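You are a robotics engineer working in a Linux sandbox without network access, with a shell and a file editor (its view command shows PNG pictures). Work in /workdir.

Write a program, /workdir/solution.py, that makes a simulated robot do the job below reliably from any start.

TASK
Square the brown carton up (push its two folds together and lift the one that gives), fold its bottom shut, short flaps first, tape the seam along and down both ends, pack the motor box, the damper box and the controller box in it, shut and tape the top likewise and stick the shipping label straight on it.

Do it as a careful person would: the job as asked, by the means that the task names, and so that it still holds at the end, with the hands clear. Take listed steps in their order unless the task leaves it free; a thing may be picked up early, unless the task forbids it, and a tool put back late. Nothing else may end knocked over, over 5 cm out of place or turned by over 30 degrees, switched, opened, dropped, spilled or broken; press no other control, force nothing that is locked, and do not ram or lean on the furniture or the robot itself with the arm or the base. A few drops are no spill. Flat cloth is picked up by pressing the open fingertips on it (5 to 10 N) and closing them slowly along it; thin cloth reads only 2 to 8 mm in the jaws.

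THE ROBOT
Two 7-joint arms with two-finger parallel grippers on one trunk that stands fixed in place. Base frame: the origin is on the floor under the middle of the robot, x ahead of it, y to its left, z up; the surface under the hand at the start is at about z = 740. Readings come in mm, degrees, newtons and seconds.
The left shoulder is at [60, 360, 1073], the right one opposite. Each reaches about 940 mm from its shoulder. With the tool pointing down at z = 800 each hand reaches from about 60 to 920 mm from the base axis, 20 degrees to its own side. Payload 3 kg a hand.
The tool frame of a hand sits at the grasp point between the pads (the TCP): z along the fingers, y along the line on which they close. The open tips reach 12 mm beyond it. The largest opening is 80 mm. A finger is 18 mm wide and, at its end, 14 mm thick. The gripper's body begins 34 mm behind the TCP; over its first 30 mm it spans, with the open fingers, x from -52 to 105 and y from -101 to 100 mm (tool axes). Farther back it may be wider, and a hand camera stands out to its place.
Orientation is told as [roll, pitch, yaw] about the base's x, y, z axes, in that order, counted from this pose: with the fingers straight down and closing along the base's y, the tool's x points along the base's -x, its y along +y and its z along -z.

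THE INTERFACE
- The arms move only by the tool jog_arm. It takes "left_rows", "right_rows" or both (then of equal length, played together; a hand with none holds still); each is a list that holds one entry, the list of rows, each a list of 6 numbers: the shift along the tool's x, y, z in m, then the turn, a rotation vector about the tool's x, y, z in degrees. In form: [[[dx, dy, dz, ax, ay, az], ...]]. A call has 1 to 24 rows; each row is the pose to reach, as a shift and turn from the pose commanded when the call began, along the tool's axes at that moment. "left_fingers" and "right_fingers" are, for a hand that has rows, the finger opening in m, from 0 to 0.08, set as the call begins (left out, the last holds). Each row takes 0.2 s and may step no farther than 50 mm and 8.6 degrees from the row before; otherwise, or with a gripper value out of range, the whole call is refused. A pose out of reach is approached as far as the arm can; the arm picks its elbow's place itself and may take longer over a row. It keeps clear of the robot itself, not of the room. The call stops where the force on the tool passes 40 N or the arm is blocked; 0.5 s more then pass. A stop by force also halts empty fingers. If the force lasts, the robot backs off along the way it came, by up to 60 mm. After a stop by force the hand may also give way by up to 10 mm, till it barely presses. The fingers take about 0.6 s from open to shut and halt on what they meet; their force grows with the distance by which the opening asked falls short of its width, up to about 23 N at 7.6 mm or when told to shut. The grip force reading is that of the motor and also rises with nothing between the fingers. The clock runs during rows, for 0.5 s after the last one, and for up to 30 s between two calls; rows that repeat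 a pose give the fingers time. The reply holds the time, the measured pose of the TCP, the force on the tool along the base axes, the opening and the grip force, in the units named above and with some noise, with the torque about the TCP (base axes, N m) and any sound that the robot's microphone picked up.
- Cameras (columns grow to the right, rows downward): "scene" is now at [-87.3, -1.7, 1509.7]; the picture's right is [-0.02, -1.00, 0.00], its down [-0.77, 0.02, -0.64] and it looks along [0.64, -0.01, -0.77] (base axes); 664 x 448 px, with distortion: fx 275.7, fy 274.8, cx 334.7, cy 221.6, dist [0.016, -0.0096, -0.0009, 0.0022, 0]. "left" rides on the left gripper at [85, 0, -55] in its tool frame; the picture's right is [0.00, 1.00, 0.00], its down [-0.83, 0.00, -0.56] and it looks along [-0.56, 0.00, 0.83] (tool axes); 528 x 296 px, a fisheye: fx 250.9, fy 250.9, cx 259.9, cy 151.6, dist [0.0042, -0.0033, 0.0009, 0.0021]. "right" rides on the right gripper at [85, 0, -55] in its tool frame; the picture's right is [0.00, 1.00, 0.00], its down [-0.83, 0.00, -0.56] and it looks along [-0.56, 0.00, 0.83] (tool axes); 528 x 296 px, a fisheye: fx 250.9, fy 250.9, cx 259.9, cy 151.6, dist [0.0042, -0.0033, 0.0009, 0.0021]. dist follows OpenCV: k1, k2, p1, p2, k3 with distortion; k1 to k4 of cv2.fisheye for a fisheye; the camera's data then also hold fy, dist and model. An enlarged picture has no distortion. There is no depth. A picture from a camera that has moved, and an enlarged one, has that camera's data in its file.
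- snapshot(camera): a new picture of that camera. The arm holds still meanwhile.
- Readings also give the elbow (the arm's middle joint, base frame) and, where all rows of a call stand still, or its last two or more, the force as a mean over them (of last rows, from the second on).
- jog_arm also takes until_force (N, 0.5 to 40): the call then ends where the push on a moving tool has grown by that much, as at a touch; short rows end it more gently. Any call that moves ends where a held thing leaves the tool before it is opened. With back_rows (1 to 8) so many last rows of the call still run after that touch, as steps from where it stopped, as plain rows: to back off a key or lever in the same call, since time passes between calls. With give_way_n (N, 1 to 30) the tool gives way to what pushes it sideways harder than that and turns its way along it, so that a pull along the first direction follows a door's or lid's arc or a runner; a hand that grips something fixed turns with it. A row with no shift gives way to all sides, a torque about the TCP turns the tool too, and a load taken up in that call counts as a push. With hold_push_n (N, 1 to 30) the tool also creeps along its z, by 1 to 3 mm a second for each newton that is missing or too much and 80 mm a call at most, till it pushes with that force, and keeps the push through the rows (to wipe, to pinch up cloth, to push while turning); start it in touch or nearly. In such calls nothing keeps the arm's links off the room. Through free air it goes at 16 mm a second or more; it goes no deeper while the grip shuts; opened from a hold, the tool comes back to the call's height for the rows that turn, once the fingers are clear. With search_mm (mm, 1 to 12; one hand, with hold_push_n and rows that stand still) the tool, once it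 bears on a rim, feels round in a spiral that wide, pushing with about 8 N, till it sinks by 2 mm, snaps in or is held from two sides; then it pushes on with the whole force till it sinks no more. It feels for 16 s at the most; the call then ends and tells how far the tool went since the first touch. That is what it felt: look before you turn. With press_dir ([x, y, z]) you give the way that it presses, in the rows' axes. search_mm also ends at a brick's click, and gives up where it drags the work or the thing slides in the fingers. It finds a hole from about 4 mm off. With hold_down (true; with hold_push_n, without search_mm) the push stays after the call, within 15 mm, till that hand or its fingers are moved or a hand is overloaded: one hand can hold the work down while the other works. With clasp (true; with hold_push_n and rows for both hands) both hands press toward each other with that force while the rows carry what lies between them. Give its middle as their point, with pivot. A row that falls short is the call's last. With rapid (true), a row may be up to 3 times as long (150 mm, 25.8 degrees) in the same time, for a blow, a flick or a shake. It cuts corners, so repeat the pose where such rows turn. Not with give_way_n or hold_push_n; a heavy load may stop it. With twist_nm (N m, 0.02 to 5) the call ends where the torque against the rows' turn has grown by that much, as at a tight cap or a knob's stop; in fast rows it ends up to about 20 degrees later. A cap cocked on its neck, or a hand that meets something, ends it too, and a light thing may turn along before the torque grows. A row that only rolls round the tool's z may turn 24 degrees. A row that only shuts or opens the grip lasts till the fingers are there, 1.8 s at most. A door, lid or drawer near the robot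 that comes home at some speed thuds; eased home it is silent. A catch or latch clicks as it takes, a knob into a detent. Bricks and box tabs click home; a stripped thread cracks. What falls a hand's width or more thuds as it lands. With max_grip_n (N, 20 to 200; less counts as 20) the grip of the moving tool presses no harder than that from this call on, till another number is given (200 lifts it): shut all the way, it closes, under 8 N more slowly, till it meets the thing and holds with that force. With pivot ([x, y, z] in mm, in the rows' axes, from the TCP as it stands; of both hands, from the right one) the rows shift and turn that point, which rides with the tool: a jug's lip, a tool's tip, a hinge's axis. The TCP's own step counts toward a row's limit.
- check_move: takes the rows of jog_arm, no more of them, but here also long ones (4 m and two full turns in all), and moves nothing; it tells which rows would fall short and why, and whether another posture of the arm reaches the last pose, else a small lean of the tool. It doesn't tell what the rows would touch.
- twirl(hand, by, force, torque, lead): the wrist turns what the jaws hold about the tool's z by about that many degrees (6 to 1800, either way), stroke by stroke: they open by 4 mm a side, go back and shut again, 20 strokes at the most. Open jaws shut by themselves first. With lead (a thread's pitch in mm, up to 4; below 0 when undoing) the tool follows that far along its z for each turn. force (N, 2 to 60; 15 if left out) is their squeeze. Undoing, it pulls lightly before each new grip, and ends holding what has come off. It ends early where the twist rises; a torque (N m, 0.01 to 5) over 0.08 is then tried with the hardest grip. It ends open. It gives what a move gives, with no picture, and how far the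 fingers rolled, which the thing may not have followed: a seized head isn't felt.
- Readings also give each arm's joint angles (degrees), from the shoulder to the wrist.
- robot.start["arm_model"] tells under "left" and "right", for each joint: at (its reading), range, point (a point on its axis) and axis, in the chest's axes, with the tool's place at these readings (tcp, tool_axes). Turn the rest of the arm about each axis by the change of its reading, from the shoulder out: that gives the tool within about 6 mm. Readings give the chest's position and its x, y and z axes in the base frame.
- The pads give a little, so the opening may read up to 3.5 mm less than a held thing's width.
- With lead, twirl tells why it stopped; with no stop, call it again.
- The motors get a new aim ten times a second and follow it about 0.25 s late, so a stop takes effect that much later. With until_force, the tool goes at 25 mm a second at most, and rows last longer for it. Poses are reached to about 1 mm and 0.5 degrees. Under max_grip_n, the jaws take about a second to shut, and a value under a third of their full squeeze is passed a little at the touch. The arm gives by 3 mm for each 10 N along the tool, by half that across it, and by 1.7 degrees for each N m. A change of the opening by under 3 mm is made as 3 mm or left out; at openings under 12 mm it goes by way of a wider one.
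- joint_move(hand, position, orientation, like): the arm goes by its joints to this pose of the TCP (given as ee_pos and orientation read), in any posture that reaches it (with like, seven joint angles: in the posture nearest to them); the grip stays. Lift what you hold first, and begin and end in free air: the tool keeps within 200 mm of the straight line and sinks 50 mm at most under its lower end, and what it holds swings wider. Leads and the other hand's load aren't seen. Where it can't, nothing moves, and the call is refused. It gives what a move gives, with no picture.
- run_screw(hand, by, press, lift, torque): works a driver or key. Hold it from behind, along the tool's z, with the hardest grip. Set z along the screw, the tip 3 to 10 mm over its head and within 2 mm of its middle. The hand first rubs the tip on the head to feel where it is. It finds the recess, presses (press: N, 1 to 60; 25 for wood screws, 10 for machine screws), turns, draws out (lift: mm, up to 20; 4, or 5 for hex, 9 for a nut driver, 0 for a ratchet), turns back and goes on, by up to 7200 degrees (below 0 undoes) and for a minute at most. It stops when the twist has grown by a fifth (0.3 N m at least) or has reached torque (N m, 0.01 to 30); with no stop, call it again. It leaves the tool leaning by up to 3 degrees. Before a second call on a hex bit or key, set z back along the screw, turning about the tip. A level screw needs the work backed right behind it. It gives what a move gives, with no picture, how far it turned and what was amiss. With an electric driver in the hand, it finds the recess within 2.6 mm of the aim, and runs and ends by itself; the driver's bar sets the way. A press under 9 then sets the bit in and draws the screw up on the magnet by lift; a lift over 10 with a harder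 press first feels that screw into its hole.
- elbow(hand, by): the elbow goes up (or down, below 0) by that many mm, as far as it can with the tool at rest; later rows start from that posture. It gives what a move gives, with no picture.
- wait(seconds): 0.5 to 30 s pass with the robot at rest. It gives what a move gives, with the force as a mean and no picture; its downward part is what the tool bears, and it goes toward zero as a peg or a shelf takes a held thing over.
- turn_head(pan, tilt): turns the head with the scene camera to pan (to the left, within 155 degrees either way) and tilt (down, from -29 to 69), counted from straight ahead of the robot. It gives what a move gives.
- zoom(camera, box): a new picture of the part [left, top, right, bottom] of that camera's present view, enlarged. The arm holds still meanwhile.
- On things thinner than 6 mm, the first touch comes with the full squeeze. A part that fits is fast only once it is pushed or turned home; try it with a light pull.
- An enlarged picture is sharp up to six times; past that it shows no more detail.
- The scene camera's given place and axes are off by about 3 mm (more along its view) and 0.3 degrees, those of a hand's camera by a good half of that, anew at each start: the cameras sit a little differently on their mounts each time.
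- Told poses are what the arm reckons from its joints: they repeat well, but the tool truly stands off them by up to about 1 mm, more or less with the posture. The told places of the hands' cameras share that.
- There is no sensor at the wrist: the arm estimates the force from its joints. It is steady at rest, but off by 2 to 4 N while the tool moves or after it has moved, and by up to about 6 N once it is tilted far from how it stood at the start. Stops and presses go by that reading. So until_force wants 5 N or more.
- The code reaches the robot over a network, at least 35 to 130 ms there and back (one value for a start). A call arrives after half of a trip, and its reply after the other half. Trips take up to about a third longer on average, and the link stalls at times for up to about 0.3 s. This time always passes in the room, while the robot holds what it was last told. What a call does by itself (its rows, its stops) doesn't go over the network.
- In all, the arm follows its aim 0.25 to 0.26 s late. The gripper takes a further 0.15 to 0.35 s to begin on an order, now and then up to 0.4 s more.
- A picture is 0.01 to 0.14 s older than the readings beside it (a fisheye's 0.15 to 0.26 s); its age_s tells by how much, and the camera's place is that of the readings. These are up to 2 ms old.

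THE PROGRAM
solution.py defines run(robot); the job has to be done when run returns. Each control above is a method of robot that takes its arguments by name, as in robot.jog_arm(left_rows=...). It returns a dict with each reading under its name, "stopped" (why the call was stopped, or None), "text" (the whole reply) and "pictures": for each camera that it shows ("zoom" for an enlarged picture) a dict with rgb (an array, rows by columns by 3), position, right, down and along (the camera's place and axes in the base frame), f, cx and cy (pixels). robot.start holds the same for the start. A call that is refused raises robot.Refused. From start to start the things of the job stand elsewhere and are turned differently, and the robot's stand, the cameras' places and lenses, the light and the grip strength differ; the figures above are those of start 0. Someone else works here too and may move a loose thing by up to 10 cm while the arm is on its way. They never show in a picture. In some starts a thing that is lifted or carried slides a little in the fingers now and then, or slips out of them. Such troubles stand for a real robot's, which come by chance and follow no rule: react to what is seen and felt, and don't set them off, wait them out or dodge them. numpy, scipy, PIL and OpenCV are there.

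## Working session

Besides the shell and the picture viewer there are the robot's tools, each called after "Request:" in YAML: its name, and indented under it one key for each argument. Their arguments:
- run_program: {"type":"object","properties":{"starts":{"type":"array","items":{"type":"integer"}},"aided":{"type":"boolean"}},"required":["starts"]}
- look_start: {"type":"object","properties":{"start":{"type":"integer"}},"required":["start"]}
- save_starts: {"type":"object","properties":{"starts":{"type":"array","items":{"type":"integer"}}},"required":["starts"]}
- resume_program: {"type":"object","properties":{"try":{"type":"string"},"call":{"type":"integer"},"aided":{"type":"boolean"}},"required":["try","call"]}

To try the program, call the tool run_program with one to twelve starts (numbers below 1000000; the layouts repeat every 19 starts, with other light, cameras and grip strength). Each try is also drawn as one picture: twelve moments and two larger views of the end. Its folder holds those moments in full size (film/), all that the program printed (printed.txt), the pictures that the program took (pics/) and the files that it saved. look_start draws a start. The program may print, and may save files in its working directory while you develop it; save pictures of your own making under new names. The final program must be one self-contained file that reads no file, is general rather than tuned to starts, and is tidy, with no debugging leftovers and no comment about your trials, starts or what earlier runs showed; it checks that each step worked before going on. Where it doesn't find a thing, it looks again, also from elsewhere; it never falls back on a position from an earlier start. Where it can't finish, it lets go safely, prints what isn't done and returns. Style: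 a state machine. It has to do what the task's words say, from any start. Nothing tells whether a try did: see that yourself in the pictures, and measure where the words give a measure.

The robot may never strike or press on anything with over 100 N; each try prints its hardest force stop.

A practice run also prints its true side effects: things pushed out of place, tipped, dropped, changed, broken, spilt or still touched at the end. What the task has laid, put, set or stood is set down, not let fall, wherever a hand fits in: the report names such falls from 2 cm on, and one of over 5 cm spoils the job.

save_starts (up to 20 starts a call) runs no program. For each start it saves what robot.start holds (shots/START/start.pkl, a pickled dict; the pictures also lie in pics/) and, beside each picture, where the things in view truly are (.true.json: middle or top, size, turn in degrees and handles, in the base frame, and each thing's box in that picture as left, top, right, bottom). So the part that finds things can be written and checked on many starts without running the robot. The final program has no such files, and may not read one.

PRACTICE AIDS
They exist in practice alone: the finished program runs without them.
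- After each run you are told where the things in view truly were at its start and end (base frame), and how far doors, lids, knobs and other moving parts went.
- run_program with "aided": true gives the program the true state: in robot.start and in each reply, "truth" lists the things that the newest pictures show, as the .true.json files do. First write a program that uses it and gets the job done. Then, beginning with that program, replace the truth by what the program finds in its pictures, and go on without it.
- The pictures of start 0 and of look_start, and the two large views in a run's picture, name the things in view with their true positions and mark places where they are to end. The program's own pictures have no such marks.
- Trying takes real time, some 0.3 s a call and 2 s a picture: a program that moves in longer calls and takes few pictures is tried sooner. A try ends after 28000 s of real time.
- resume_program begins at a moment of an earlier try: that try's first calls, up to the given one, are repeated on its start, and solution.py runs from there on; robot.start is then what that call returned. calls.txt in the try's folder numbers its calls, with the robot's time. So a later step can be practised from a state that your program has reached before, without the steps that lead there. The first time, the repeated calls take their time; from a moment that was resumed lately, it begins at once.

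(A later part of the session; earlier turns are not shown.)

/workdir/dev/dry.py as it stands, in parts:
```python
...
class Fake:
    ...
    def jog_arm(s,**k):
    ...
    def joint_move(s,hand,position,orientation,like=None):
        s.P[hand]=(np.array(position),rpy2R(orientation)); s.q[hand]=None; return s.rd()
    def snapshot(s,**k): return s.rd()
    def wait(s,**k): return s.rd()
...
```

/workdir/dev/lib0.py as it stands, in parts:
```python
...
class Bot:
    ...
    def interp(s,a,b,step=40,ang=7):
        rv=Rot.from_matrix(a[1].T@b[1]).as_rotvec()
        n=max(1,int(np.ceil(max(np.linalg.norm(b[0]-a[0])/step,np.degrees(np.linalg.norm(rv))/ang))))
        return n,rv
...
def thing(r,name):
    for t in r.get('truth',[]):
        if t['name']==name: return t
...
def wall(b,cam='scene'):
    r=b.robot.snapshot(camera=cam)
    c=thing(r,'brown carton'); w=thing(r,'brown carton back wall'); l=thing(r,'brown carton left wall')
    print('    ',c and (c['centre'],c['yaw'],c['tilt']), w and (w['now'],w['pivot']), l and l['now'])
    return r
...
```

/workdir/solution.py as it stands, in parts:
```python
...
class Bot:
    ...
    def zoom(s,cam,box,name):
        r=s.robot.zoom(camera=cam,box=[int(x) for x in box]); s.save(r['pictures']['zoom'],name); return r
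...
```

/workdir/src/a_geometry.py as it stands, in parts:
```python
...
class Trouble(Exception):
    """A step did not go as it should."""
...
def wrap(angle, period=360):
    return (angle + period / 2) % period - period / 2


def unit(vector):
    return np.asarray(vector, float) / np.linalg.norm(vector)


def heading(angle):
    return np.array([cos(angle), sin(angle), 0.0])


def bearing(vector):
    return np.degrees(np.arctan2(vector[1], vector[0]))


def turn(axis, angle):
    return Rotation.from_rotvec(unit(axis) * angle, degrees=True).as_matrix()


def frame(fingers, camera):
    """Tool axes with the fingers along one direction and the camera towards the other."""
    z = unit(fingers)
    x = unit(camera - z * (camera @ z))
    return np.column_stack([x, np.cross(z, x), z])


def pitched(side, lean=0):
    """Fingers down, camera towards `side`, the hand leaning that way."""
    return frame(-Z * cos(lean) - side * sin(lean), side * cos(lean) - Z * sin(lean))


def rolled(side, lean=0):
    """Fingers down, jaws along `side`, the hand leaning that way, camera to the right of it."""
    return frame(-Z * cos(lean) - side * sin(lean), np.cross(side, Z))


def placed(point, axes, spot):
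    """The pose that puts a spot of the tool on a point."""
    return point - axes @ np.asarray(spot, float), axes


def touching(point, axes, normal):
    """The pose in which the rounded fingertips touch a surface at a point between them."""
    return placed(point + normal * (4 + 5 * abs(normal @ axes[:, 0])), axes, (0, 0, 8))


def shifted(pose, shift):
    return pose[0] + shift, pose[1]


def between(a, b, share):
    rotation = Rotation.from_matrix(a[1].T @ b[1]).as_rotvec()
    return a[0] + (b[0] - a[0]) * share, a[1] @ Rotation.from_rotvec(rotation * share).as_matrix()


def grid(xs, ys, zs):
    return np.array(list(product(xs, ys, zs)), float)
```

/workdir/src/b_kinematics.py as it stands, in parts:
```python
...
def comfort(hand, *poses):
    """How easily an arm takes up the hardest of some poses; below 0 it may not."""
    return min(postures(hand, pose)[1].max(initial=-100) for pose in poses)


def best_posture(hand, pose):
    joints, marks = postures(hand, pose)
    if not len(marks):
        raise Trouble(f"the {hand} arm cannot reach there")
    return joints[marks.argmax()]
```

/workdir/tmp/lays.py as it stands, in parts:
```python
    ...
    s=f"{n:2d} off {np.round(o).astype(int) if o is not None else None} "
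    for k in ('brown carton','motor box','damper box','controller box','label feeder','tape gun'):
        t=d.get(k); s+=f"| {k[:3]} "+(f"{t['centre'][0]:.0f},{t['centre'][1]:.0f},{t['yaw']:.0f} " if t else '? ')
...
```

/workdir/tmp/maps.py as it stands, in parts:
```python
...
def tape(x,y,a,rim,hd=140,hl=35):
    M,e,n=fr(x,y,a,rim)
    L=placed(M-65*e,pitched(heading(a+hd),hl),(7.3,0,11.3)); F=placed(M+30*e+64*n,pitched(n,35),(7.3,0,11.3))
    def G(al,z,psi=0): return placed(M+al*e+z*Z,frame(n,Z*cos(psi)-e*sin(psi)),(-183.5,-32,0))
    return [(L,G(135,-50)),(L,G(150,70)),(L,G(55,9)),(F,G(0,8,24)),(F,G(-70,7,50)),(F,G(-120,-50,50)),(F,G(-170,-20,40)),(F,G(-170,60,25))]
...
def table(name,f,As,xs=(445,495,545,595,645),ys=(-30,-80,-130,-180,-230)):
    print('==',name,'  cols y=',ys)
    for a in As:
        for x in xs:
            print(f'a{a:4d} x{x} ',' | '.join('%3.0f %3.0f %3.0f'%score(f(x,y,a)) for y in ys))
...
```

```bash
cd /workdir; grep -v NOTE runs/054_start5/printed.txt | tail -9 | cut -c1-170; cat > src/c_things.py <<'EOF'


# ---------------------------------------------------------------- things

@dataclass(frozen=True)
class Thing:
    """Something on the table. Its own axes are e, along its yaw, and n, to the left of that."""
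    x: float
    y: float
    yaw: float

    @property
    def e(self):
        return heading(self.yaw)

    @property
    def n(self):
        return heading(self.yaw + 90)

    def at(self, along=0, across=0, up=0):
        return np.array([self.x, self.y, TABLE + up]) + along * self.e + across * self.n

    def spread(self, points):
        """Points given in the thing's own axes, in the base frame."""
        return self.at() + points @ np.array([self.e, self.n, Z])

    def part(self, along, across, *size):
        return Block(*self.at(along, across)[:2], self.yaw, *size)

    def offset(self, other):
        return np.hypot(self.x - other.x, self.y - other.y)

    def toward(self, other, share):
        return replace(self, x=self.x + (other.x - self.x) * share, y=self.y + (other.y - self.y) * share,
                       yaw=self.yaw + (other.yaw - self.yaw) * share)


@dataclass(frozen=True)
class Block(Thing):
    length: float
    width: float
    height: float
    base: float = 0

    def solids(self):
        return [self.spread(grid((-self.length / 2, self.length / 2), (-self.width / 2, self.width / 2),
                                 (self.base, self.base + self.height)))]

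    def blocks(self):
        return [self]

    def distance(self, points):
        local = (points - self.at()) @ np.array([self.e, self.n, Z]).T
        outside = np.abs(local) - (self.length / 2, self.width / 2, self.base + self.height)
        return (np.linalg.norm(np.maximum(outside, 0), axis=1) + np.minimum(outside.max(1), 0)).min()


@dataclass(frozen=True)
class Gun(Thing):
    """The tape gun on its side; e runs from the handle to the roller."""

    def blocks(self):
        return [self.part(-89, -18, 126, 24, 48), self.part(36, 10, 106, 106, 58),
                self.part(110, -30, 90, 66, 58)]


@dataclass(frozen=True)
class Label(Thing):
    """The shipping label on its feeder; e points to the end that stands free."""
    up: float = 75

    def blocks(self):
        return [self.part(-26, 0, 118, 120, 75), self.part(0, 0, 114, 76, 76)]


LYING, BOTTOM_UP, ON_END, UPRIGHT = "lying", "bottom up", "on end", "upright"
LONG, SHORT, CARD, FLAP = 220.0, 150.5, 3.5, 75.0
LONG_HINGE, SHORT_HINGE = 51.3, 47.5


@dataclass(frozen=True)
class Carton(Thing):
    """The carton. Lying, x and y are the middle of the wall it lies on; else those of its outline.

    shear is the angle between its walls; the flap angles are those of the upper flaps, left,
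    right, near and far, counted inward from straight up.
    """
    stance: str
    shear: float = 90
    left: float = 0
    right: float = 0
    near: float = 0
    far: float = 0

    @property
    def rim(self):
        """Height of the upper long flaps' hinges."""
        return 2 * LONG_HINGE + (FLAP if self.stance == BOTTOM_UP else 1)

    @property
    def outline(self):
        """Length along e and height of the carton with one end shut and the other open."""
        size = LONG + 2 * CARD, 2 * LONG_HINGE + 1 + FLAP
        return size[::-1] if self.stance == ON_END else size

    def solids(self):
        """The corners of its walls and flaps."""
        slant = heading(self.shear) * SHORT / 2
        lower = 90 if self.stance == UPRIGHT else 0
        panels = []
        for middle, along, size, hinge, upper in (
                (slant, -X, LONG, LONG_HINGE, self.left), (-slant, X, LONG, LONG_HINGE, self.right),
                (-X * LONG / 2, -unit(slant), SHORT, SHORT_HINGE, self.near),
                (X * LONG / 2, unit(slant), SHORT, SHORT_HINGE, self.far)):
            out = np.cross(along, Z)
            middle = middle + out * CARD / 2
            panels.append(middle + grid((-.5, .5), (-.5, .5), (-1, 1)) @ [along * size, out * CARD, Z * hinge])
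            for end, angle in ((Z, upper), (-Z, lower)):
                axes = [along * (size - 3), (out * cos(angle) + end * sin(angle)) * CARD,
                        (end * cos(angle) - out * sin(angle)) * FLAP]
                panels.append(middle + end * hinge + grid((-.5, .5), (-.5, .5), (0, 1)) @ axes)
        panels = np.array(panels)
        if self.stance == LYING:
            panels = (panels + slant + CARD * Y) @ [X, Z, -Y]
        elif self.stance == ON_END:
            panels = panels @ [-Z, Y, X] + (FLAP / 2 - 0.5, 0, LONG / 2 + CARD)
        else:
            panels = panels + Z * (self.rim - LONG_HINGE)
        return list(self.spread(panels))

    def points(self):
        """Points all over its walls and flaps."""
        weights = np.array([np.kron(np.kron([a, 1 - a], [.5, .5]), [b, 1 - b])
                            for a in np.linspace(0, 1, 7) for b in (0, .5, 1)])
        return np.vstack(weights @ np.array(self.solids()))

    def blocks(self):
        corners = (np.vstack(self.solids()) - self.at()) @ np.array([self.e, self.n, Z]).T
        low, high = corners.min(0), corners.max(0)
        return [self.part(*(low + high)[:2] / 2, *(high - low)[:2], high[2])]


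BOX_SIZES = {"motor box": (56, 56, 50), "damper box": (70, 45, 35), "controller box": (90, 52, 30)}


@dataclass(frozen=True)
class Bench:
    """The free part of the table: its front and left edges, and the leaflet at its back."""
    front: float
    left: float
    leaflet: Block

    def blocks(self):
        return [self.leaflet, Block(self.front + 300, self.left + 180, 0, 600, 400, 45)]


HAND_BODY = np.vstack([
    grid((-20, 20), np.linspace(-101, 101, 9), (-34,)),
    grid((-30, 30), np.linspace(-98, 98, 9), (-70, -100)),
    grid((-52,), (-13, 13), (-45, -85)),
    [(x, y, z) for y in (-14, 14) for x, z in ((50, -58), (75, -58), (95, -45), (110, -65), (88, -80))],
    [(52 * cos(a), 52 * sin(a), z) for a in range(0, 360, 45) for z in (-110, -160, -210, -260)]])


def hand_points(pose, opening=80):
    half = opening / 2
    fingers = np.vstack([grid((-9, 9), (-half - 14, -half, half, half + 14), (12, 0)),
                         grid((-10, 10), (-half - 24, half + 24), (-20,))])
    return pose[0] + np.vstack([HAND_BODY, fingers]) @ pose[1].T


def clearance(points, things):
    return min((block.distance(points) for thing in things for block in thing.blocks()), default=999)
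EOF
cat > src/d_poses.py <<'EOF'


# ---------------------------------------------------------------- where the hands go

def pressing_pose(thing, along, up, camera):
    """Fingertips on top of a thing, to slide it."""
    return placed(thing.at(along, 0, up), pitched(heading(thing.yaw + camera)), (0, 0, 12))


def backing_pose(carton, lean=0, back=0, up=0):
    """The left fingertips on the table behind the lying carton's left fold."""
    point = carton.at(-LONG / 2 - 1 - back, 0, 1.5 + up + 18 * sin(lean))
    return placed(point, pitched(-carton.e, lean), (-9, 0, 12))


def raising_pose(carton, shear, push=0, up=0):
    """One right finger behind the right fold and, once that is up, the other on the upper wall."""
    depth = np.interp(shear, (2, 30, 60, 78, 100, 135), (0.5, 4, 7.5, 12.5, 13.5, 15))
    along = LONG / 2 + SHORT * cos(shear) + CARD * sin(shear) + depth * max(-0.18, -cos(shear) / sin(shear))
    height = CARD + SHORT * sin(shear) - CARD * cos(shear) - depth
    return placed(carton.at(along - push, 0, height + up), rolled(carton.e, 10), (0, -40, 12))


def lifting_pose(carton, back=0):
    """The left jaws round the upper flap on the near side of the lying carton."""
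    point = carton.at(SHORT * cos(carton.shear), -105 - back, 1.5 * CARD + SHORT * sin(carton.shear))
    return point, frame(carton.n, -carton.e)


def pinching_pose(carton, back=0):
    """The left jaws round the left long flap, from above."""
    flap = Z * cos(carton.left) - carton.n * sin(carton.left)
    return carton.at(-10, 77, carton.rim) + (54 + back) * flap, frame(-flap, -carton.e)


def short_flap_pose(carton, hand, angle, radius, lean=15, gap=0):
    """A hand's inner finger on the outside of its short flap."""
    out = -SIDE[hand] * carton.e
    point = (carton.at(up=carton.rim - 4) + out * LONG / 2 + radius * (Z * cos(angle) - out * sin(angle))
             + (7.75 + gap) * (out * cos(angle) + Z * sin(angle)))
    return placed(point, rolled(out, lean), (0, 47, 6))


def long_flap_pose(carton, hand, angle, radius=None):
    """A hand's fingertips on the outside of its long flap."""
    out = SIDE[hand] * carton.n
    radius = radius or np.interp(angle, (35, 50, 70, 86), (58, 52, 42, 38))
    normal = out * cos(angle) + Z * sin(angle)
    point = carton.at(up=carton.rim) + 77 * out + radius * (Z * cos(angle) - out * sin(angle))
    return touching(point + normal * CARD / 2, pitched(out, np.interp(angle, (-60, 0), (50, 35))), normal)


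def spreading_pose(carton, hand, angle, radius, gap=0):
    """A hand's fingertips on the inside of its long flap, which stands out by `angle`."""
    out = SIDE[hand] * carton.n
    normal = Z * sin(angle) - out * cos(angle)
    point = carton.at(up=carton.rim) + 75 * out + radius * (Z * cos(angle) + out * sin(angle))
    return touching(point + gap * normal, pitched(out, 22), normal)


def seam_holding_pose(carton, up):
    """The left fingertips on both long flaps near the close end of the seam."""
    axes = pitched(heading(carton.yaw + 140), 35)
    return placed(carton.at(-65, 0, carton.rim + up), axes, (7.3, 0, 11.3))


def side_holding_pose(carton, up, out=0):
    """The left fingertips on the carton's left edge, clear of the tape."""
    return placed(carton.at(30, 64 + out, carton.rim + up), pitched(carton.n, 35), (7.3, 0, 11.3))


ROLLER = np.array([-183.5, -32, 0])


def gun_grip(gun):
    return gun.at(-42, -18, 29), pitched(-gun.e)


def taping_pose(carton, along, up, tilt=0, roller=ROLLER):
    """The right hand with the gun's roller at a place in the plane of the seam."""
    axes = frame(carton.n, Z * cos(tilt) - carton.e * sin(tilt))
    return placed(carton.at(along, 0, carton.rim + up), axes, roller)


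def clasping_pose(carton, hand, roll, lift, gap):
    """A hand's fingertips on its side wall, the carton rolled away from the robot by `roll`."""
    length, height = carton.outline
    along, up = (4, 25) if carton.stance == ON_END else (-30, 40)
    out, rolling = SIDE[hand] * carton.n, turn(carton.n, roll)
    middle = carton.at(up=(height * cos(roll) + length * sin(roll)) / 2 + lift)
    point = middle + rolling @ (along * carton.e + up * Z) + out * (SHORT / 2 + CARD + gap)
    camera = rolling @ -carton.e
    return touching(point, turn(np.cross(out, camera), roll / 9) @ frame(-out, camera), out)


def box_grips(box, lean=0, along=0, dip=10):
    """The ways to take a box across its width, camera up; each with the box as seen that way."""
    turns = (0, 90, 180, 270) if box.length == box.width else (0, 180)
    boxes = [replace(box, yaw=wrap(box.yaw + angle)) for angle in turns]
    return [(box_grip(turned, lean, along, dip), turned) for turned in boxes]


def box_grip(box, lean=0, along=0, dip=10):
    return box.at(along, 0, box.base + box.height - dip), pitched(box.e, -lean)


@dataclass(frozen=True)
class Berth:
    """Where a box goes in the carton, and the hold on it that keeps the hand off the walls."""
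    across: float
    base: float
    sidestep: float
    hold: tuple


BERTHS = {"motor box": Berth(-42, 5, 0, (30, -8, 7)),
          "damper box": Berth(24, 7, 8, (18, 25, 4)),
          "controller box": Berth(-25, 55, 0, (20, -5, 7))}


def packed_box(carton, name):
    berth = BERTHS[name]
    return Block(*carton.at(0, berth.across)[:2], carton.yaw - 90, *BOX_SIZES[name], berth.base)


def peeling_pose(label, pitch, roll, out, up):
    """The jaws above and below the label's free end."""
    return label.at(out, 0, label.up + up), frame(-label.e * cos(pitch) - Z * sin(pitch), roll * label.n)


def laying_pose(label, roll, out, up):
    """The jaws that hold the label's near end, `out` from its far end."""
    return peeling_pose(label, 55, roll, out - 57, up)


def viewing_pose(point, distance, azimuth):
    """A hand with its camera looking down at a point from one side."""
    side = heading(azimuth)
    return placed(point + distance * (side * cos(57) + Z * sin(57)), pitched(side, 8), (85, 0, -55))


def swinging(hand, start, end):
    """Poses from one to the other, turning the way round that the wrist can."""
    def wrist_yaw(pose):
        middle = bearing(pose[0] - SHOULDER[hand]) - 135 * SIDE[hand]
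        return middle + wrap(bearing(pose[1][:, 0]) - middle)

    angle = wrist_yaw(end) - wrist_yaw(start)
    unturned = end[0], turn(Z, -angle) @ end[1]
    steps = [(between(start, unturned, share), share) for share in (0.25, 0.5, 0.75, 1)]
    return [(point, turn(Z, angle * share) @ axes) for (point, axes), share in steps]
EOF
cat > src/e_arms.py <<'EOF'


# ---------------------------------------------------------------- moving

FINGERS_DOWN = np.diag([-1.0, 1, -1])
REST = {hand: (np.array([430.0, 500 * SIDE[hand], 1120]), pitched(heading(135 * SIDE[hand]))) for hand in HANDS}


class Slip(Trouble):
    """What a hand held has left it."""


class Arms:
    """Both arms, moved by poses in the base frame."""

    def __init__(self, robot):
        self.robot = robot
        self.reading = robot.start
        self.aim = {hand: self.pose(hand) for hand in HANDS}

    def pose(self, hand):
        axes = Rotation.from_euler("xyz", self.reading[f"{hand}_orientation"], degrees=True).as_matrix()
        return np.array(self.reading[f"{hand}_ee_pos"], float), axes @ FINGERS_DOWN

    def force(self, hand):
        return np.array(self.reading[f"{hand}_wrist_force"], float)

    def width(self, hand):
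        return self.reading[f"{hand}_grip_width"]

    def settle(self, reply, aims):
        """Take in a move's reply; raise if the move did not get through."""
        self.reading = reply
        self.aim.update(aims)
        astray = "out of reach" in reply["text"] and any(
            np.linalg.norm(self.pose(hand)[0] - aim[0]) > 8 for hand, aim in aims.items())
        if reply["stopped"] or astray:
            self.aim.update({hand: self.pose(hand) for hand in aims})
            reason = reply["stopped"] or "a pose was out of reach"
            raise Slip(reason) if "left the tool" in reason else Trouble(reason)

    def glide(self, step=40, swing=7, grip=None, **ways):
        """Take one hand, or both in step, through poses: at most `step` and `swing` a row."""
        paths = {hand: [self.aim[hand]] for hand in ways}
        for goals in zip(*ways.values()):
            legs = [(hand, paths[hand][-1], goal) for hand, goal in zip(ways, goals)]
            rows = int(np.ceil(max(max(1, np.linalg.norm(b[0] - a[0]) / step,
                                       np.degrees(Rotation.from_matrix(a[1].T @ b[1]).magnitude()) / swing)
                                   for _, a, b in legs)))
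            for hand, a, b in legs:
                paths[hand] += [between(a, b, (row + 1) / rows) for row in range(rows)]
        for first in range(1, len(paths[next(iter(ways))]), 24):
            call, aims = {}, {}
            for hand, path in paths.items():
                (origin, axes), poses = self.aim[hand], path[first:first + 24]
                call[f"{hand}_rows"] = [[
                    (axes.T @ (point - origin) / 1000).tolist()
                    + Rotation.from_matrix(axes.T @ turned).as_rotvec(degrees=True).tolist()
                    for point, turned in poses]]
                if grip is not None and first == 1:
                    call[f"{hand}_fingers"] = float(grip) / 1000
                aims[hand] = poses[-1]
            self.settle(self.robot.jog_arm(**call), aims)

    def move(self, hand, *poses, **how):
        self.glide(**{hand: poses}, **how)

    def move_both(self, pose_of, thing, *keys, **how):
        """Both hands through the poses that pose_of(thing, hand, *key) gives."""
        self.glide(**{hand: [pose_of(thing, hand, *key) for key in keys] for hand in HANDS}, **how)

    def shift(self, hand, *shifts, **how):
        self.move(hand, *[shifted(self.aim[hand], shift) for shift in shifts], **how)

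    def grip(self, hand, opening):
        self.move(hand, *[self.aim[hand]] * 3, grip=opening)
        return self.width(hand)

    def travel(self, hand, pose, then=None):
        """Go to a pose through free air, in the posture that suits the pose to come."""
        angles = Rotation.from_matrix(pose[1] @ FINGERS_DOWN).as_euler("xyz", degrees=True)
        reply = self.robot.joint_move(hand=hand, position=pose[0].tolist(), orientation=angles.tolist(),
                                      like=best_posture(hand, then or pose).tolist())
        self.settle(reply, {hand: pose})

    def rest(self, *hands):
        for hand in hands:
            if np.linalg.norm(self.aim[hand][0] - REST[hand][0]) > 1:
                self.travel(hand, REST[hand])
EOF
cat > tmp/q.py <<'EOF'
exec(''.join(open(f'/workdir/src/{f}.py').read() for f in ('a_geometry','b_kinematics','c_things','d_poses','e_arms')))
np.set_printoptions(suppress=True,precision=1)
for c in (Carton(0,0,0,LYING,2),Carton(0,0,0,LYING,90),Carton(0,0,0,BOTTOM_UP),Carton(0,0,0,ON_END,90,90,90,90,90),Carton(0,0,0,UPRIGHT,90,-39,-39)):
    P=np.vstack(c.solids()); print(c.stance,P.min(0),P.max(0),c.rim+740,c.outline,c.points().shape,c.blocks())
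    print('   ',[s.mean(0) for s in c.solids()[::3]])
for h in HANDS: print(best_posture(h,REST[h]),comfort(h,REST[h]))
EOF
python tmp/q.py
```

```text
   J [10, 37, 35, 111, 98, 11, -137] [14, 39, -32, 104, 60, 87, -151]
0 FL [-1.1, 3.0, 0.2] FR [0.7, -3.6, -1.3] C[609, -297, 792] yaw-165 tilt90 bBf=90 btf=3 bw=92 fBf=90 ftf=-2 lBf=90 ltf=87 lw=89 rtf=85 rw=89
   rest FL [-1.3, -1.0, 1.6] FR [0.5, 0.0, 0.8] C[609, -297, 792] yaw-165 tilt90 bBf=90 btf=-14 bw=92 fBf=90 ftf=-19 ltf=87 lw=89 rBf=90 rtf=85 rw=89
30 FL [-3.8, 5.3, 2.0] FR [1.1, -4.6, 0.1] C[609, -297, 792] yaw-165 tilt90 bBf=90 btf=32 bw=91 fBf=90 ftf=28 ltf=87 lw=89 rBf=90 rtf=86 rw=89
   rest FL [-2.0, -0.4, 2.2] FR [0.4, -2.0, -0.6] C[609, -297, 792] yaw-165 tilt90 bBf=90 btf=5 bw=91 fBf=90 ftf=5 ltf=87 lw=89 rBf=90 rtf=85 rw=89
60 FL [-3.3, 0.2, 10.3] FR [-1.3, -1.2, 9.3] C[609, -297, 792] yaw-165 tilt90 bBf=90 btf=56 bw=91 fBf=90 ftf=56 lBf=90 ltf=88 lw=89 rtf=88 rw=89
   rest FL [-0.9, -1.8, 1.4] FR [-0.6, 0.0, -1.6] C[609, -297, 792] yaw-165 tilt90 bBf=90 btf=15 bw=91 fBf=90 ftf=14 ltf=87 lw=89 rBf=90 rtf=85 rw=89
86 FL [-0.1, -2.6, 10.9] FR [-2.8, 3.1, 9.7] C[609, -297, 792] yaw-165 tilt90 bBf=90 btf=78 bw=91 fBf=90 ftf=85 lBf=90 ltf=89 lw=89 rtf=89 rw=89
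   rest FL [-0.8, 0.6, 0.9] FR [-0.5, 0.1, -0.8] C[609, -297, 792] yaw-165 tilt90 bBf=90 btf=37 bw=91 fBf=90 ftf=42 ltf=87 lw=89 rBf=90 rtf=86 rw=89
lying [-110.1 -126.3  740. ] [260.5 126.3 752.3] 843.6 (227.0, 178.6) (252, 3) [Block(x=np.float64(75.20415973318694), y=np.float64(7.105427357601002e-15), yaw=0, length=np.float64(370.6526159432914), width=np.float64(252.60000000000002), height=np.float64(12.25237425372643), base=0)]
    [array([150.4,   0. , 750.5]), array([  0. ,   0. , 741.8]), array([-34.9,   0. , 747.9]), array([185.3,   0. , 744.4])]
lying [-113.5 -126.3  740. ] [113.5 126.3 897.5] 843.6 (227.0, 178.6) (252, 3) [Block(x=np.float64(0.0), y=np.float64(0.0), yaw=0, length=np.float64(227.00000000000003), width=np.float64(252.6), height=np.float64(157.5), base=0)]
    [array([  0. ,   0. , 895.8]), array([  0. ,   0. , 741.8]), array([-111.8,    0. ,  818.8]), array([111.8,   0. , 818.8])]
bottom up [-113.5  -78.8  740. ] [113.5  78.8 992.6] 917.6 (227.0, 178.6) (252, 3) [Block(x=np.float64(0.0), y=np.float64(0.0), yaw=0, length=np.float64(227.0), width=np.float64(157.5), height=np.float64(252.60000000000002), base=0)]
    [array([  0. ,  77. , 866.3]), array([  0. , -77. , 866.3]), array([-111.8,    0. ,  866.3]), array([111.8,   0. , 866.3])]
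on end [-89.3 -78.8 740. ] [ 90.1  78.8 967. ] 843.6 (178.6, 227.0) (252, 3) [Block(x=np.float64(0.3750000000000071), y=np.float64(0.0), yaw=0, length=np.float64(179.35000000000002), width=np.float64(157.5), height=np.float64(227.0), base=0)]
    [array([ 37. ,  77. , 853.5]), array([ 37. , -77. , 853.5]), array([ 37. ,   0. , 965.2]), array([ 37. ,   0. , 741.8])]
upright [-113.5 -125.6  739.2] [113.5 125.6 914.8] 843.6 (227.0, 178.6) (252, 3) [Block(x=np.float64(0.0), y=np.float64(0.0), yaw=0, length=np.float64(227.0), width=np.float64(251.118069522575), height=np.float64(174.79999999999995), base=0)]
    [array([  0. ,  77. , 792.3]), array([  0. , -77. , 792.3]), array([-111.8,    0. ,  792.3]), array([111.8,   0. , 792.3])]
[ -6.5 -29.6 -12.4 140.   -6.5  69.1 -60. ] 33.55246403734818
[ -6.5 -29.6 -12.4 140.   -6.5  69.1 -60. ] 33.55246403734818
```

```bash
cd /workdir; cat > src/f_plans.py <<'EOF'


# ---------------------------------------------------------------- choosing places

@dataclass
class Plan:
    """The telling poses of a piece of work, and the shapes that the carton takes in it."""
    moves: list
    shapes: list = field(default_factory=list)
    opening: float = 80
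    margin: float = 25

    def points(self):
        return np.vstack([hand_points(pose, self.opening) for _, pose in self.moves]
                         + [shape.points() for shape in self.shapes])

    def rating(self, things, to_beat=-np.inf):
        """Above 0 the work can be done; at 40 the joints are at ease and the margin is kept."""
        rating = 40 * min(1, clearance(self.points(), things) / self.margin)
        for hand, pose in self.moves:
            if rating <= to_beat:
                break
            rating = min(rating, comfort(hand, pose))
        return rating


def choose(options, plan_of, things, cost=lambda option: 0):
    """The option whose rating less its cost is highest, and that rating."""
    best, best_rating, best_score = None, -np.inf, -np.inf
    for option in sorted(options, key=cost):
        if 40 - cost(option) <= best_score:
            break
        rating = plan_of(option).rating(things, best_score + cost(option))
        if rating - cost(option) > best_score:
            best, best_rating, best_score = option, rating, rating - cost(option)
    return best, best_rating


def squaring_plan(carton):
    square = replace(carton, shear=85)
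    moves = ([("right", raising_pose(carton, shear, push)) for shear, push in ((2, -14), (45, 0), (135, 0))]
             + [("left", backing_pose(carton, lean, 10)) for lean in (0, 22)]
             + [("left", lifting_pose(square, back)) for back in (0, 50)])
    return Plan(moves, [replace(carton, shear=shear) for shear in (2, 90, 115, 138)])


def folding_plan(site):
    cartons = replace(site, stance=BOTTOM_UP), replace(site, stance=UPRIGHT)
    moves = [(hand, short_flap_pose(carton, hand, *key))
             for carton in cartons for hand in HANDS for key in ((0, 100, 15, 20), (100, 52, 25))]
    return Plan(moves + [("left", pinching_pose(carton, 50)) for carton in cartons], list(cartons))


def rolled_site(site, stance):
    return replace(site, stance=stance, yaw=min(site.yaw, 8))


def working_plan(site):
    """Taping, turning over and packing, which all happen at one place."""
    first, second = replace(site, stance=BOTTOM_UP), replace(site, stance=UPRIGHT)
    on_end, opened = rolled_site(site, ON_END), replace(rolled_site(site, UPRIGHT), left=-80, right=-80)
    moves = []
    for carton in (second, first):
        moves += [("right", taping_pose(carton, *key)) for key in
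                  ((-160, -40, 45), (-120, 8, 50), (150, 60), (135, -50))]
        moves += [("left", seam_holding_pose(carton, 0)), ("left", side_holding_pose(carton, 0))]
    for hand in HANDS:
        moves += [(hand, clasping_pose(carton, hand, roll, 0, gap)) for gap in (0, 50)
                  for carton, roll in ((first, 0), (rolled_site(site, BOTTOM_UP), 90), (on_end, 0), (on_end, 90))]
        moves += [(hand, long_flap_pose(first, hand, 86)), (hand, long_flap_pose(opened, hand, -62)),
                  (hand, spreading_pose(opened, hand, 80, 55))]
    return Plan(moves, [opened, on_end] + [replace(first, yaw=yaw) for yaw in (site.yaw, -10, -35, -60)])


def choose_sites(carton, bench, things):
    """Where to square the carton, where to tape it, and how to turn it for its short flaps."""
    options = [Carton(x, y, yaw, BOTTOM_UP) for x in np.arange(bench.front + 145, 680, 20)
               for y in range(-280, -60, 20) for yaw in (5, 10, 15, 20, 25)]
    taping, taping_rating = choose(options, working_plan, things, lambda site: 0.02 * (site.y + 280))
    folding, folding_rating = choose([replace(taping, yaw=yaw) for yaw in (-35, -45, -55, -65, -75)],
                                     folding_plan, things, lambda site: -0.1 * site.yaw)
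    options = [replace(carton, x=x, y=y, yaw=yaw) for x in np.arange(bench.front + 100, 680, 20)
               for y in range(-320, 20, 20) for yaw in (-105, -95, -85, -75)]
    squaring, squaring_rating = choose(
        options + [carton], squaring_plan, things,
        lambda site: 0.02 * (site.y + 320) + 0.02 * site.offset(carton) + 0.2 * abs(site.yaw - carton.yaw)
        + 8 * (site is not carton))
    if min(taping_rating, folding_rating, squaring_rating) < -5:
        raise Trouble("there is no room to work on the table")
    return squaring, folding, taping


def taking_plan(hand, pose, box, lift):
    return Plan([(hand, pose), (hand, shifted(pose, lift * Z / 2)), (hand, shifted(pose, lift * Z))],
                opening=jaw_opening(box), margin=12)


def jaw_opening(box):
    return min(80, box.width + 22)


def packing_grip(name, box, things):
    """The right hand's best hold on a box that is to be packed: the box turned to suit, and a rating."""
    (_, turned), rating = choose(box_grips(box, *BERTHS[name].hold),
                                 lambda grip: taking_plan("right", grip[0], box, 190), things)
    return turned, rating
EOF
cat > src/h_job.py <<'EOF'


# ---------------------------------------------------------------- the job

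GUN, LABEL = "tape gun", "shipping label"
STEPS = ["square the carton", "fold the bottom shut", "tape the bottom", "turn the carton upright",
         *[f"pack the {name}" for name in BOX_SIZES], "fold the top shut", "tape the top", "stick the label on"]
TRIES = 6


class Job:
    """The state machine. Each state is a method that returns the next one."""

    def __init__(self, robot):
        self.robot = robot
        self.arms = Arms(robot)
        self.eyes = Eyes(robot, self.arms)
        self.bench = self.carton = None
        self.things = {}
        self.squaring_site = self.folding_site = self.taping_site = None
        self.put_back = None
        self.done = set()

    def run(self, state):
        visits = {}
        while state:
            key = state.__name__, len(self.done)
            visits[key] = visits.get(key, 0) + 1
            if visits[key] > TRIES:
                break
            try:
                state = state()
            except (Trouble, self.robot.Refused) as trouble:
                print(f"{state.__name__}: {trouble}")
                self.let_go()
                state = self.recover(state)
        self.let_go()
        missing = [step for step in STEPS if step not in self.done]
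        print("Not done: " + ", ".join(missing) if missing else "All done.")

    def recover(self, state):
        """Find everything anew, then take the state up again."""
        try:
            self.look_round()
        except (Trouble, self.robot.Refused) as trouble:
            print(f"look_round: {trouble}")
        return state

    # ------------------------------------------------------------ getting there and away

    def safe_height(self):
        top = self.carton.blocks()[0].height if self.carton else 0
        return TABLE + max(260, top + 90)

    def overhead(self, hand, pose):
        """A pose at a safe height over another, drawn in towards the shoulder as far as need be."""
        high = shifted(pose, Z * max(0, self.safe_height() - hand_points(pose)[:, 2].min()))
        inward = heading(bearing(SHOULDER[hand] - pose[0]))
        options = [shifted(high, inward * way) for way in range(0, 200, 25)]
        return next((option for option in options if comfort(hand, option) > 10), high)

    def approach(self, hand, pose, then=None):
        self.arms.travel(hand, self.overhead(hand, pose), then or pose)

    def approach_both(self, pose_of, first, then):
        for hand in HANDS:
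            self.approach(hand, pose_of(self.carton, hand, *first), pose_of(self.carton, hand, *then))

    def rise(self, *hands):
        """Lift hands out of the work."""
        ways = {}
        for hand in hands:
            pose, top = self.arms.aim[hand], self.overhead(hand, self.arms.aim[hand])
            ways[hand] = [shifted(pose, Z * (top[0] - pose[0])[2] * 0.6), top]
        self.arms.glide(**ways)

    def let_go(self):
        """Put back what is held, open the hands and take them to rest."""
        def withdraw(hand):
            fingers = self.arms.aim[hand][1][:, 2]
            self.arms.grip(hand, min(80, self.arms.width(hand) + 20))
            if fingers[2] > -0.7:
                self.arms.shift(hand, -50 * fingers, step=15)
            self.rise(hand)

        steps = [self.put_back] if self.put_back else []
        self.put_back = None
        steps += [lambda hand=hand: withdraw(hand) for hand in HANDS
                  if self.arms.aim[hand][0][2] < self.safe_height() - 1]
        steps += [lambda hand=hand: self.arms.rest(hand) for hand in HANDS]
        for step in steps:
            try:
                step()
            except (Trouble, self.robot.Refused) as trouble:
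                print(f"letting go: {trouble}")

    def obstacles(self, *without):
        return [self.bench] + [thing for name, thing in self.things.items() if name not in without]

    def drag(self, hand, start, end, opening):
        """Press the fingertips on a thing and slide it."""
        self.approach(hand, start)
        self.arms.move(hand, shifted(start, 80 * Z), shifted(start, 12 * Z), grip=opening)
        self.arms.move(hand, shifted(start, -3 * Z), step=4)
        self.arms.move(hand, shifted(end, -3 * Z), step=8, swing=2.5)
        self.arms.move(hand, shifted(end, 15 * Z), step=6)
        self.rise(hand)

    # ------------------------------------------------------------ looking

    def view(self, hand, point, distance, azimuths):
        """Bring a hand's camera over a point, from the first of the sides that suits the arm."""
        azimuth, _ = choose(azimuths, lambda side: Plan([(hand, viewing_pose(point, distance, side))]), [],
                            lambda side: 0.25 * abs(side - azimuths[0]))
        self.arms.travel(hand, viewing_pose(point, distance, azimuth))

    def look_round(self):
        """Find the things on the table with the scene camera."""
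        self.arms.rest(*HANDS)
        picture = self.eyes.overview()
        self.bench = self.bench or see_bench(picture)
        wanted = [GUN, LABEL] + [name for name in BOX_SIZES if f"pack the {name}" not in self.done]
        for name in wanted:
            self.things[name] = spot(name, picture, self.bench)
        self.carton = spot_carton(picture, self.bench, self.carton)

    def look_at_carton(self, *expected):
        """Measure the carton with both hand cameras; it should be much like one of those expected."""
        expected = expected or (self.carton,)
        outline = expected[0].blocks()[0]
        middle = outline.at(up=outline.height / 2)
        for hand in HANDS:
            self.view(hand, middle, 440, [SIDE[hand] * side for side in (100, 115, 130, 145, 160, 85, 70)])
        self.carton = see_carton([self.eyes.close_up(hand, middle, 240) for hand in HANDS], expected)
        return self.carton

    def look_down_at(self, hand, name, pose):
        """Measure a thing from a little way back along the pose that is to take it."""
        hover = shifted(pose, -150 * pose[1][:, 2])
        self.approach(hand, hover, pose)
        self.arms.move(hand, hover, grip=80)
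        expected = self.things[name]
        picture = self.eyes.close_up(hand, expected.at(up=40), 190 if name == GUN else 110)
        self.things[name] = seen = see(name, picture, expected)
        if seen.offset(expected) > 20 or abs(seen.yaw - expected.yaw) > 15:
            raise Trouble(f"the {name} has moved")
        return seen

    # ------------------------------------------------------------ boxes

    def take_box(self, hand, name, box, hold):
        self.things[name] = box
        box = self.look_down_at(hand, name, box_grip(box, *hold))
        grip = box_grip(box, *hold)
        self.arms.move(hand, shifted(grip, 40 * Z), grip=jaw_opening(box))
        self.arms.move(hand, grip, step=8)
        if abs(self.arms.grip(hand, 0) - box.width) > 7:
            raise Trouble(f"the {name} is not in the hand")
        return grip

    def release_box(self, hand, box):
        self.arms.grip(hand, box.width + 13)
        self.arms.shift(hand, 20 * Z, step=8)

    def is_parked(self, name, box, busy):
        """Whether a box there is out of the way, and handy for packing."""
        fixed = self.obstacles(*BOX_SIZES) + [replace(rolled_site(self.taping_site, UPRIGHT), left=-40, right=-40)]
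        others = [other for key, other in self.things.items() if key in BOX_SIZES and key != name]
        return (box.x > self.bench.front + 25 + box.length / 2
                and all(box.offset(other) > 50 + (box.length + other.length) / 3 for other in others)
                and clearance(busy, [box]) > 20 and clearance(box.solids()[0], fixed) > 10
                and packing_grip(name, box, fixed)[1] > 12)

    def park(self, names, busy):
        """Move one of some boxes to a free place."""
        best = []
        for name in names:
            box, things = self.things[name], self.obstacles(name) + [self.carton]
            option, rating = choose([(hand, *grip) for hand in HANDS for grip in box_grips(box)],
                                    lambda grip: taking_plan(*grip, 90), things)
            best.append((rating, name, option))
        rating, name, (hand, _, box) = max(best, key=lambda entry: entry[0])
        if rating < 8:
            return self.nudge(name)
        things = self.obstacles(name) + [self.carton]
        spots = [replace(box, x=x, y=y, yaw=yaw) for x in np.arange(self.bench.front + 55, 800, 15)
                 for y in np.arange(self.bench.left - 60, -300, -15) for yaw in range(-135, 181, 45)]
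        spots.sort(key=lambda spot: spot.x + 0.4 * spot.y + 0.05 * abs(wrap(spot.yaw - box.yaw)))
        spot = next((spot for spot in spots if clearance(busy, [spot]) > 30 and self.is_parked(name, spot, busy)
                     and taking_plan(hand, box_grip(spot), spot, 90).rating(things, 12) > 12), None)
        if spot is None:
            raise Trouble(f"there is no free place for the {name}")
        self.arms.rest(*set(HANDS) - {hand})
        grip, goal = self.take_box(hand, name, box, ()), box_grip(spot)
        self.put_back = lambda: self.arms.move(hand, shifted(grip, 70 * Z), grip, step=15)
        lifted = shifted(grip, 70 * Z)
        self.arms.move(hand, lifted, *swinging(hand, lifted, shifted(goal, 70 * Z)), shifted(goal, 12 * Z), step=25)
        self.arms.move(hand, goal, step=4)
        self.put_back = None
        self.release_box(hand, spot)
        self.things[name] = spot
        self.rise(hand)

    def nudge(self, name):
        """Slide a box that the jaws cannot get at away from what hems it in."""
        box, things = self.things[name], self.obstacles(name) + [self.carton]

        def plan(option):
            hand, camera, goal = option
            poses = [pressing_pose(place, 0, box.height, camera) for place in (box, goal)]
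            return Plan([(hand, pose) for pose in poses], opening=0, margin=12)

        goals = [replace(box, x=box.x + 60 * cos(way), y=box.y + 60 * sin(way)) for way in range(0, 360, 30)]
        goals = [goal for goal in goals if goal.x > self.bench.front + 70
                 and clearance(box.toward(goal, 0.5).solids()[0], things) > 3
                 and clearance(goal.solids()[0], things) > 8]
        if not goals:
            raise Trouble(f"the {name} is hemmed in")
        goal = max(goals, key=lambda goal: max(
            clearance(hand_points(pose, jaw_opening(box)), things) for pose, _ in box_grips(goal)))
        (hand, camera, _), _ = choose(list(product(HANDS, range(0, 360, 30), [goal])), plan, things)
        self.arms.rest(*set(HANDS) - {hand})
        self.drag(hand, *[pose for _, pose in plan((hand, camera, goal)).moves], 0)
        self.things[name] = goal

    # ------------------------------------------------------------ states

    def survey(self):
        self.look_round()
        self.squaring_site, self.folding_site, self.taping_site = choose_sites(
            self.carton, self.bench, self.obstacles(*BOX_SIZES))
        return self.clear_table

    def busy_points(self):
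        """The room that the carton and the hands will still need."""
        points = [working_plan(self.taping_site).points()]
        if self.carton.stance == LYING:
            standing = replace(self.squaring_site, stance=BOTTOM_UP)
            points += [squaring_plan(self.squaring_site).points()]
            points += [self.carton.toward(self.squaring_site, share).points() for share in (0, 0.33, 0.67)]
            points += [standing.toward(self.folding_site, share).points() for share in (0, 0.5)]
        points = np.vstack(points)
        return points[points[:, 2] < TABLE + 90]

    def clear_table(self):
        """Move the boxes out of the way."""
        busy = self.busy_points()
        for _ in range(8):
            names = [name for name in BOX_SIZES if not self.is_parked(name, self.things[name], busy)]
            if not names:
                return self.slide_carton
            self.park(names, busy)
        raise Trouble("the boxes are still in the way")

    def slide_carton(self):
        """Bring the flat carton to where both hands can get at its folds."""
        carton = self.look_at_carton()
        if carton.shear > 60:
            return self.stand_carton
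        things = self.obstacles()
        if squaring_plan(carton).rating(things) > min(20, squaring_plan(self.squaring_site).rating(things) - 6):
            return self.square
        self.arms.rest("left")
        self.drag("right", *[pressing_pose(place, 52, 12.3, 0) for place in (carton, self.squaring_site)], 80)
        self.carton = self.squaring_site
        return self.slide_carton

    def square(self):
        """Push the two folds together, lift the one that gives and swing it past square."""
        arms, carton = self.arms, self.carton

        def raising(*keys):
            return [raising_pose(carton, *key) for key in keys]

        self.approach("left", backing_pose(carton, 0, 10))
        self.approach("right", raising_pose(carton, 2, -14))
        arms.glide(left=[backing_pose(carton, 0, 10, up) for up in (100, 20)],
                   right=raising((2, -14, 100), (2, -14, 20)), grip=80)
        arms.glide(left=[backing_pose(carton, 0, back) for back in (10, 0, 0)],
                   right=raising((2, -14), (2, 0), (2, 20)), step=5)
        arms.move("right", *raising((6, 20), (10, 18), (15, 14), (20, 11), (30, 8)), step=6)
        arms.glide(left=[backing_pose(carton, lean, back) for lean, back in ((11, 2), (22, 3), (22, 3), (22, 3))],
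                   right=raising((45, 4), (60, 2), (70, 2), (79, 2)), step=7)
        arms.move("left", backing_pose(carton, 22, 15, 20), backing_pose(carton, 22, 60, 110),
                  backing_pose(carton, 10, 190, 260))
        arms.move("right", *raising(*[(shear, 1) for shear in (90, 100, 110, 120, 130, 135)]), step=6)
        arms.move("right", *raising((120, 0, 2), (105, 0, 3), (90, -3, 5), (80, -8, 25)), step=8)
        self.carton = replace(carton, shear=85)
        self.rise("right")
        if abs(self.look_at_carton().shear - 90) > 20:
            return self.slide_carton
        self.done.add("square the carton")
        return self.stand_carton

    def stand_carton(self):
        """Lift the squared carton by a flap and stand it bottom up."""
        arms, carton = self.arms, self.carton
        if carton.stance != LYING:
            return self.turn_for_short_flaps
        arms.rest("right")
        self.approach("left", lifting_pose(carton, 60), lifting_pose(carton))
        arms.move("left", lifting_pose(carton, 60), grip=36)
        arms.move("left", lifting_pose(carton), step=12)
        self.pinch()
        middle = carton.at(SHORT / 2 * cos(carton.shear), 0, CARD + SHORT / 2 * sin(carton.shear))
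        held = arms.aim["left"][1].T @ (middle - arms.aim["left"][0])

        def holding(place, height, pitch=90):
            return placed(place.at(up=height), turn(place.e, -pitch) @ frame(place.n, -place.e), held)

        lying, site = Thing(*middle[:2], carton.yaw), self.folding_site
        standing = LONG_HINGE + FLAP
        arms.move("left", holding(lying, 110, 0), *[holding(lying, 170, pitch) for pitch in (15, 40, 65)],
                  holding(lying, 150), holding(site, 140), step=18, swing=5)
        arms.move("left", holding(site, standing), step=4)
        self.carton = replace(site, shear=carton.shear)
        self.unpinch()
        self.look_at_carton(self.carton, carton)
        return self.stand_carton

    def pinch(self):
        if not 0.8 < self.arms.grip("left", 0) < 8:
            raise Trouble("the flap is not in the hand")

    def unpinch(self):
        self.arms.grip("left", 30)
        self.arms.shift("left", -45 * self.arms.aim["left"][1][:, 2], step=15)
        self.rise("left")

    def turn_carton(self, site):
        """Slide the open carton to a site by its left flap; say whether it was there already."""
        carton = self.carton
        if carton.offset(site) < 18 and abs(carton.yaw - site.yaw) < 5:
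            return True
        goal = replace(carton, x=site.x, y=site.y, yaw=site.yaw)
        self.arms.rest("right")
        self.approach("left", pinching_pose(carton, 50))
        self.arms.move("left", pinching_pose(carton, 50), grip=44)
        self.arms.move("left", pinching_pose(carton), step=12)
        self.pinch()
        self.arms.move("left", *[pinching_pose(carton.toward(goal, share)) for share in np.linspace(0, 1, 6)[1:]],
                       step=8, swing=3)
        self.carton = goal
        self.unpinch()
        self.look_at_carton()
        return False

    def turn_for_short_flaps(self):
        return self.fold_short_flaps if self.turn_carton(self.folding_site) else self.turn_for_short_flaps

    def fold_short_flaps(self):
        """Fold both short flaps well past flat, so that they stay down."""
        arms, carton = self.arms, self.carton
        self.approach_both(short_flap_pose, (0, 110, 15, 25), (60, 60))
        arms.move_both(short_flap_pose, carton, (0, 110, 15, 25), (0, 60, 15, 15), grip=80, step=25)
        arms.move_both(short_flap_pose, carton, (0, 60), (20, 60), (40, 60), (60, 60), (80, 60), (90, 57, 20),
                       (100, 52, 25), (105, 40, 20), (115, 32), (135, 30, 10), (150, 30, 8), (165, 30, 5), step=5.5)
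        arms.move_both(short_flap_pose, carton, (135, 30, 10), (120, 30), (90, 30), (45, 45), (0, 80, 15, 20), step=10)
        self.rise(*HANDS)
        carton = self.look_at_carton(replace(carton, near=86, far=86))
        return self.turn_for_long_flaps if min(carton.near, carton.far) > 60 else self.turn_for_short_flaps

    def turn_for_long_flaps(self):
        return self.fold_long_flaps if self.turn_carton(self.taping_site) else self.turn_for_long_flaps

    def swing_long_flaps(self, goal, rest):
        """Push both long flaps in to an angle, from which they spring back to another."""
        arms, carton = self.arms, self.carton
        start = min(carton.left, carton.right, 0) - 22
        self.approach_both(long_flap_pose, (start, 105), (goal,))
        arms.move_both(long_flap_pose, carton, (start, 105), (start,), grip=60, step=20)
        arms.move_both(long_flap_pose, carton, *[(angle,) for angle in np.linspace(start, goal, 9)[1:]], step=5.5)
        back = rest - 15
        arms.move_both(long_flap_pose, carton, *[(angle,) for angle in np.linspace(goal, back, 4)[1:]],
                       (back - 10, 100), step=10)
        self.rise(*HANDS)
        return self.look_at_carton(replace(carton, left=rest, right=rest))

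    def fold_long_flaps(self):
        carton = self.swing_long_flaps(86, 42)
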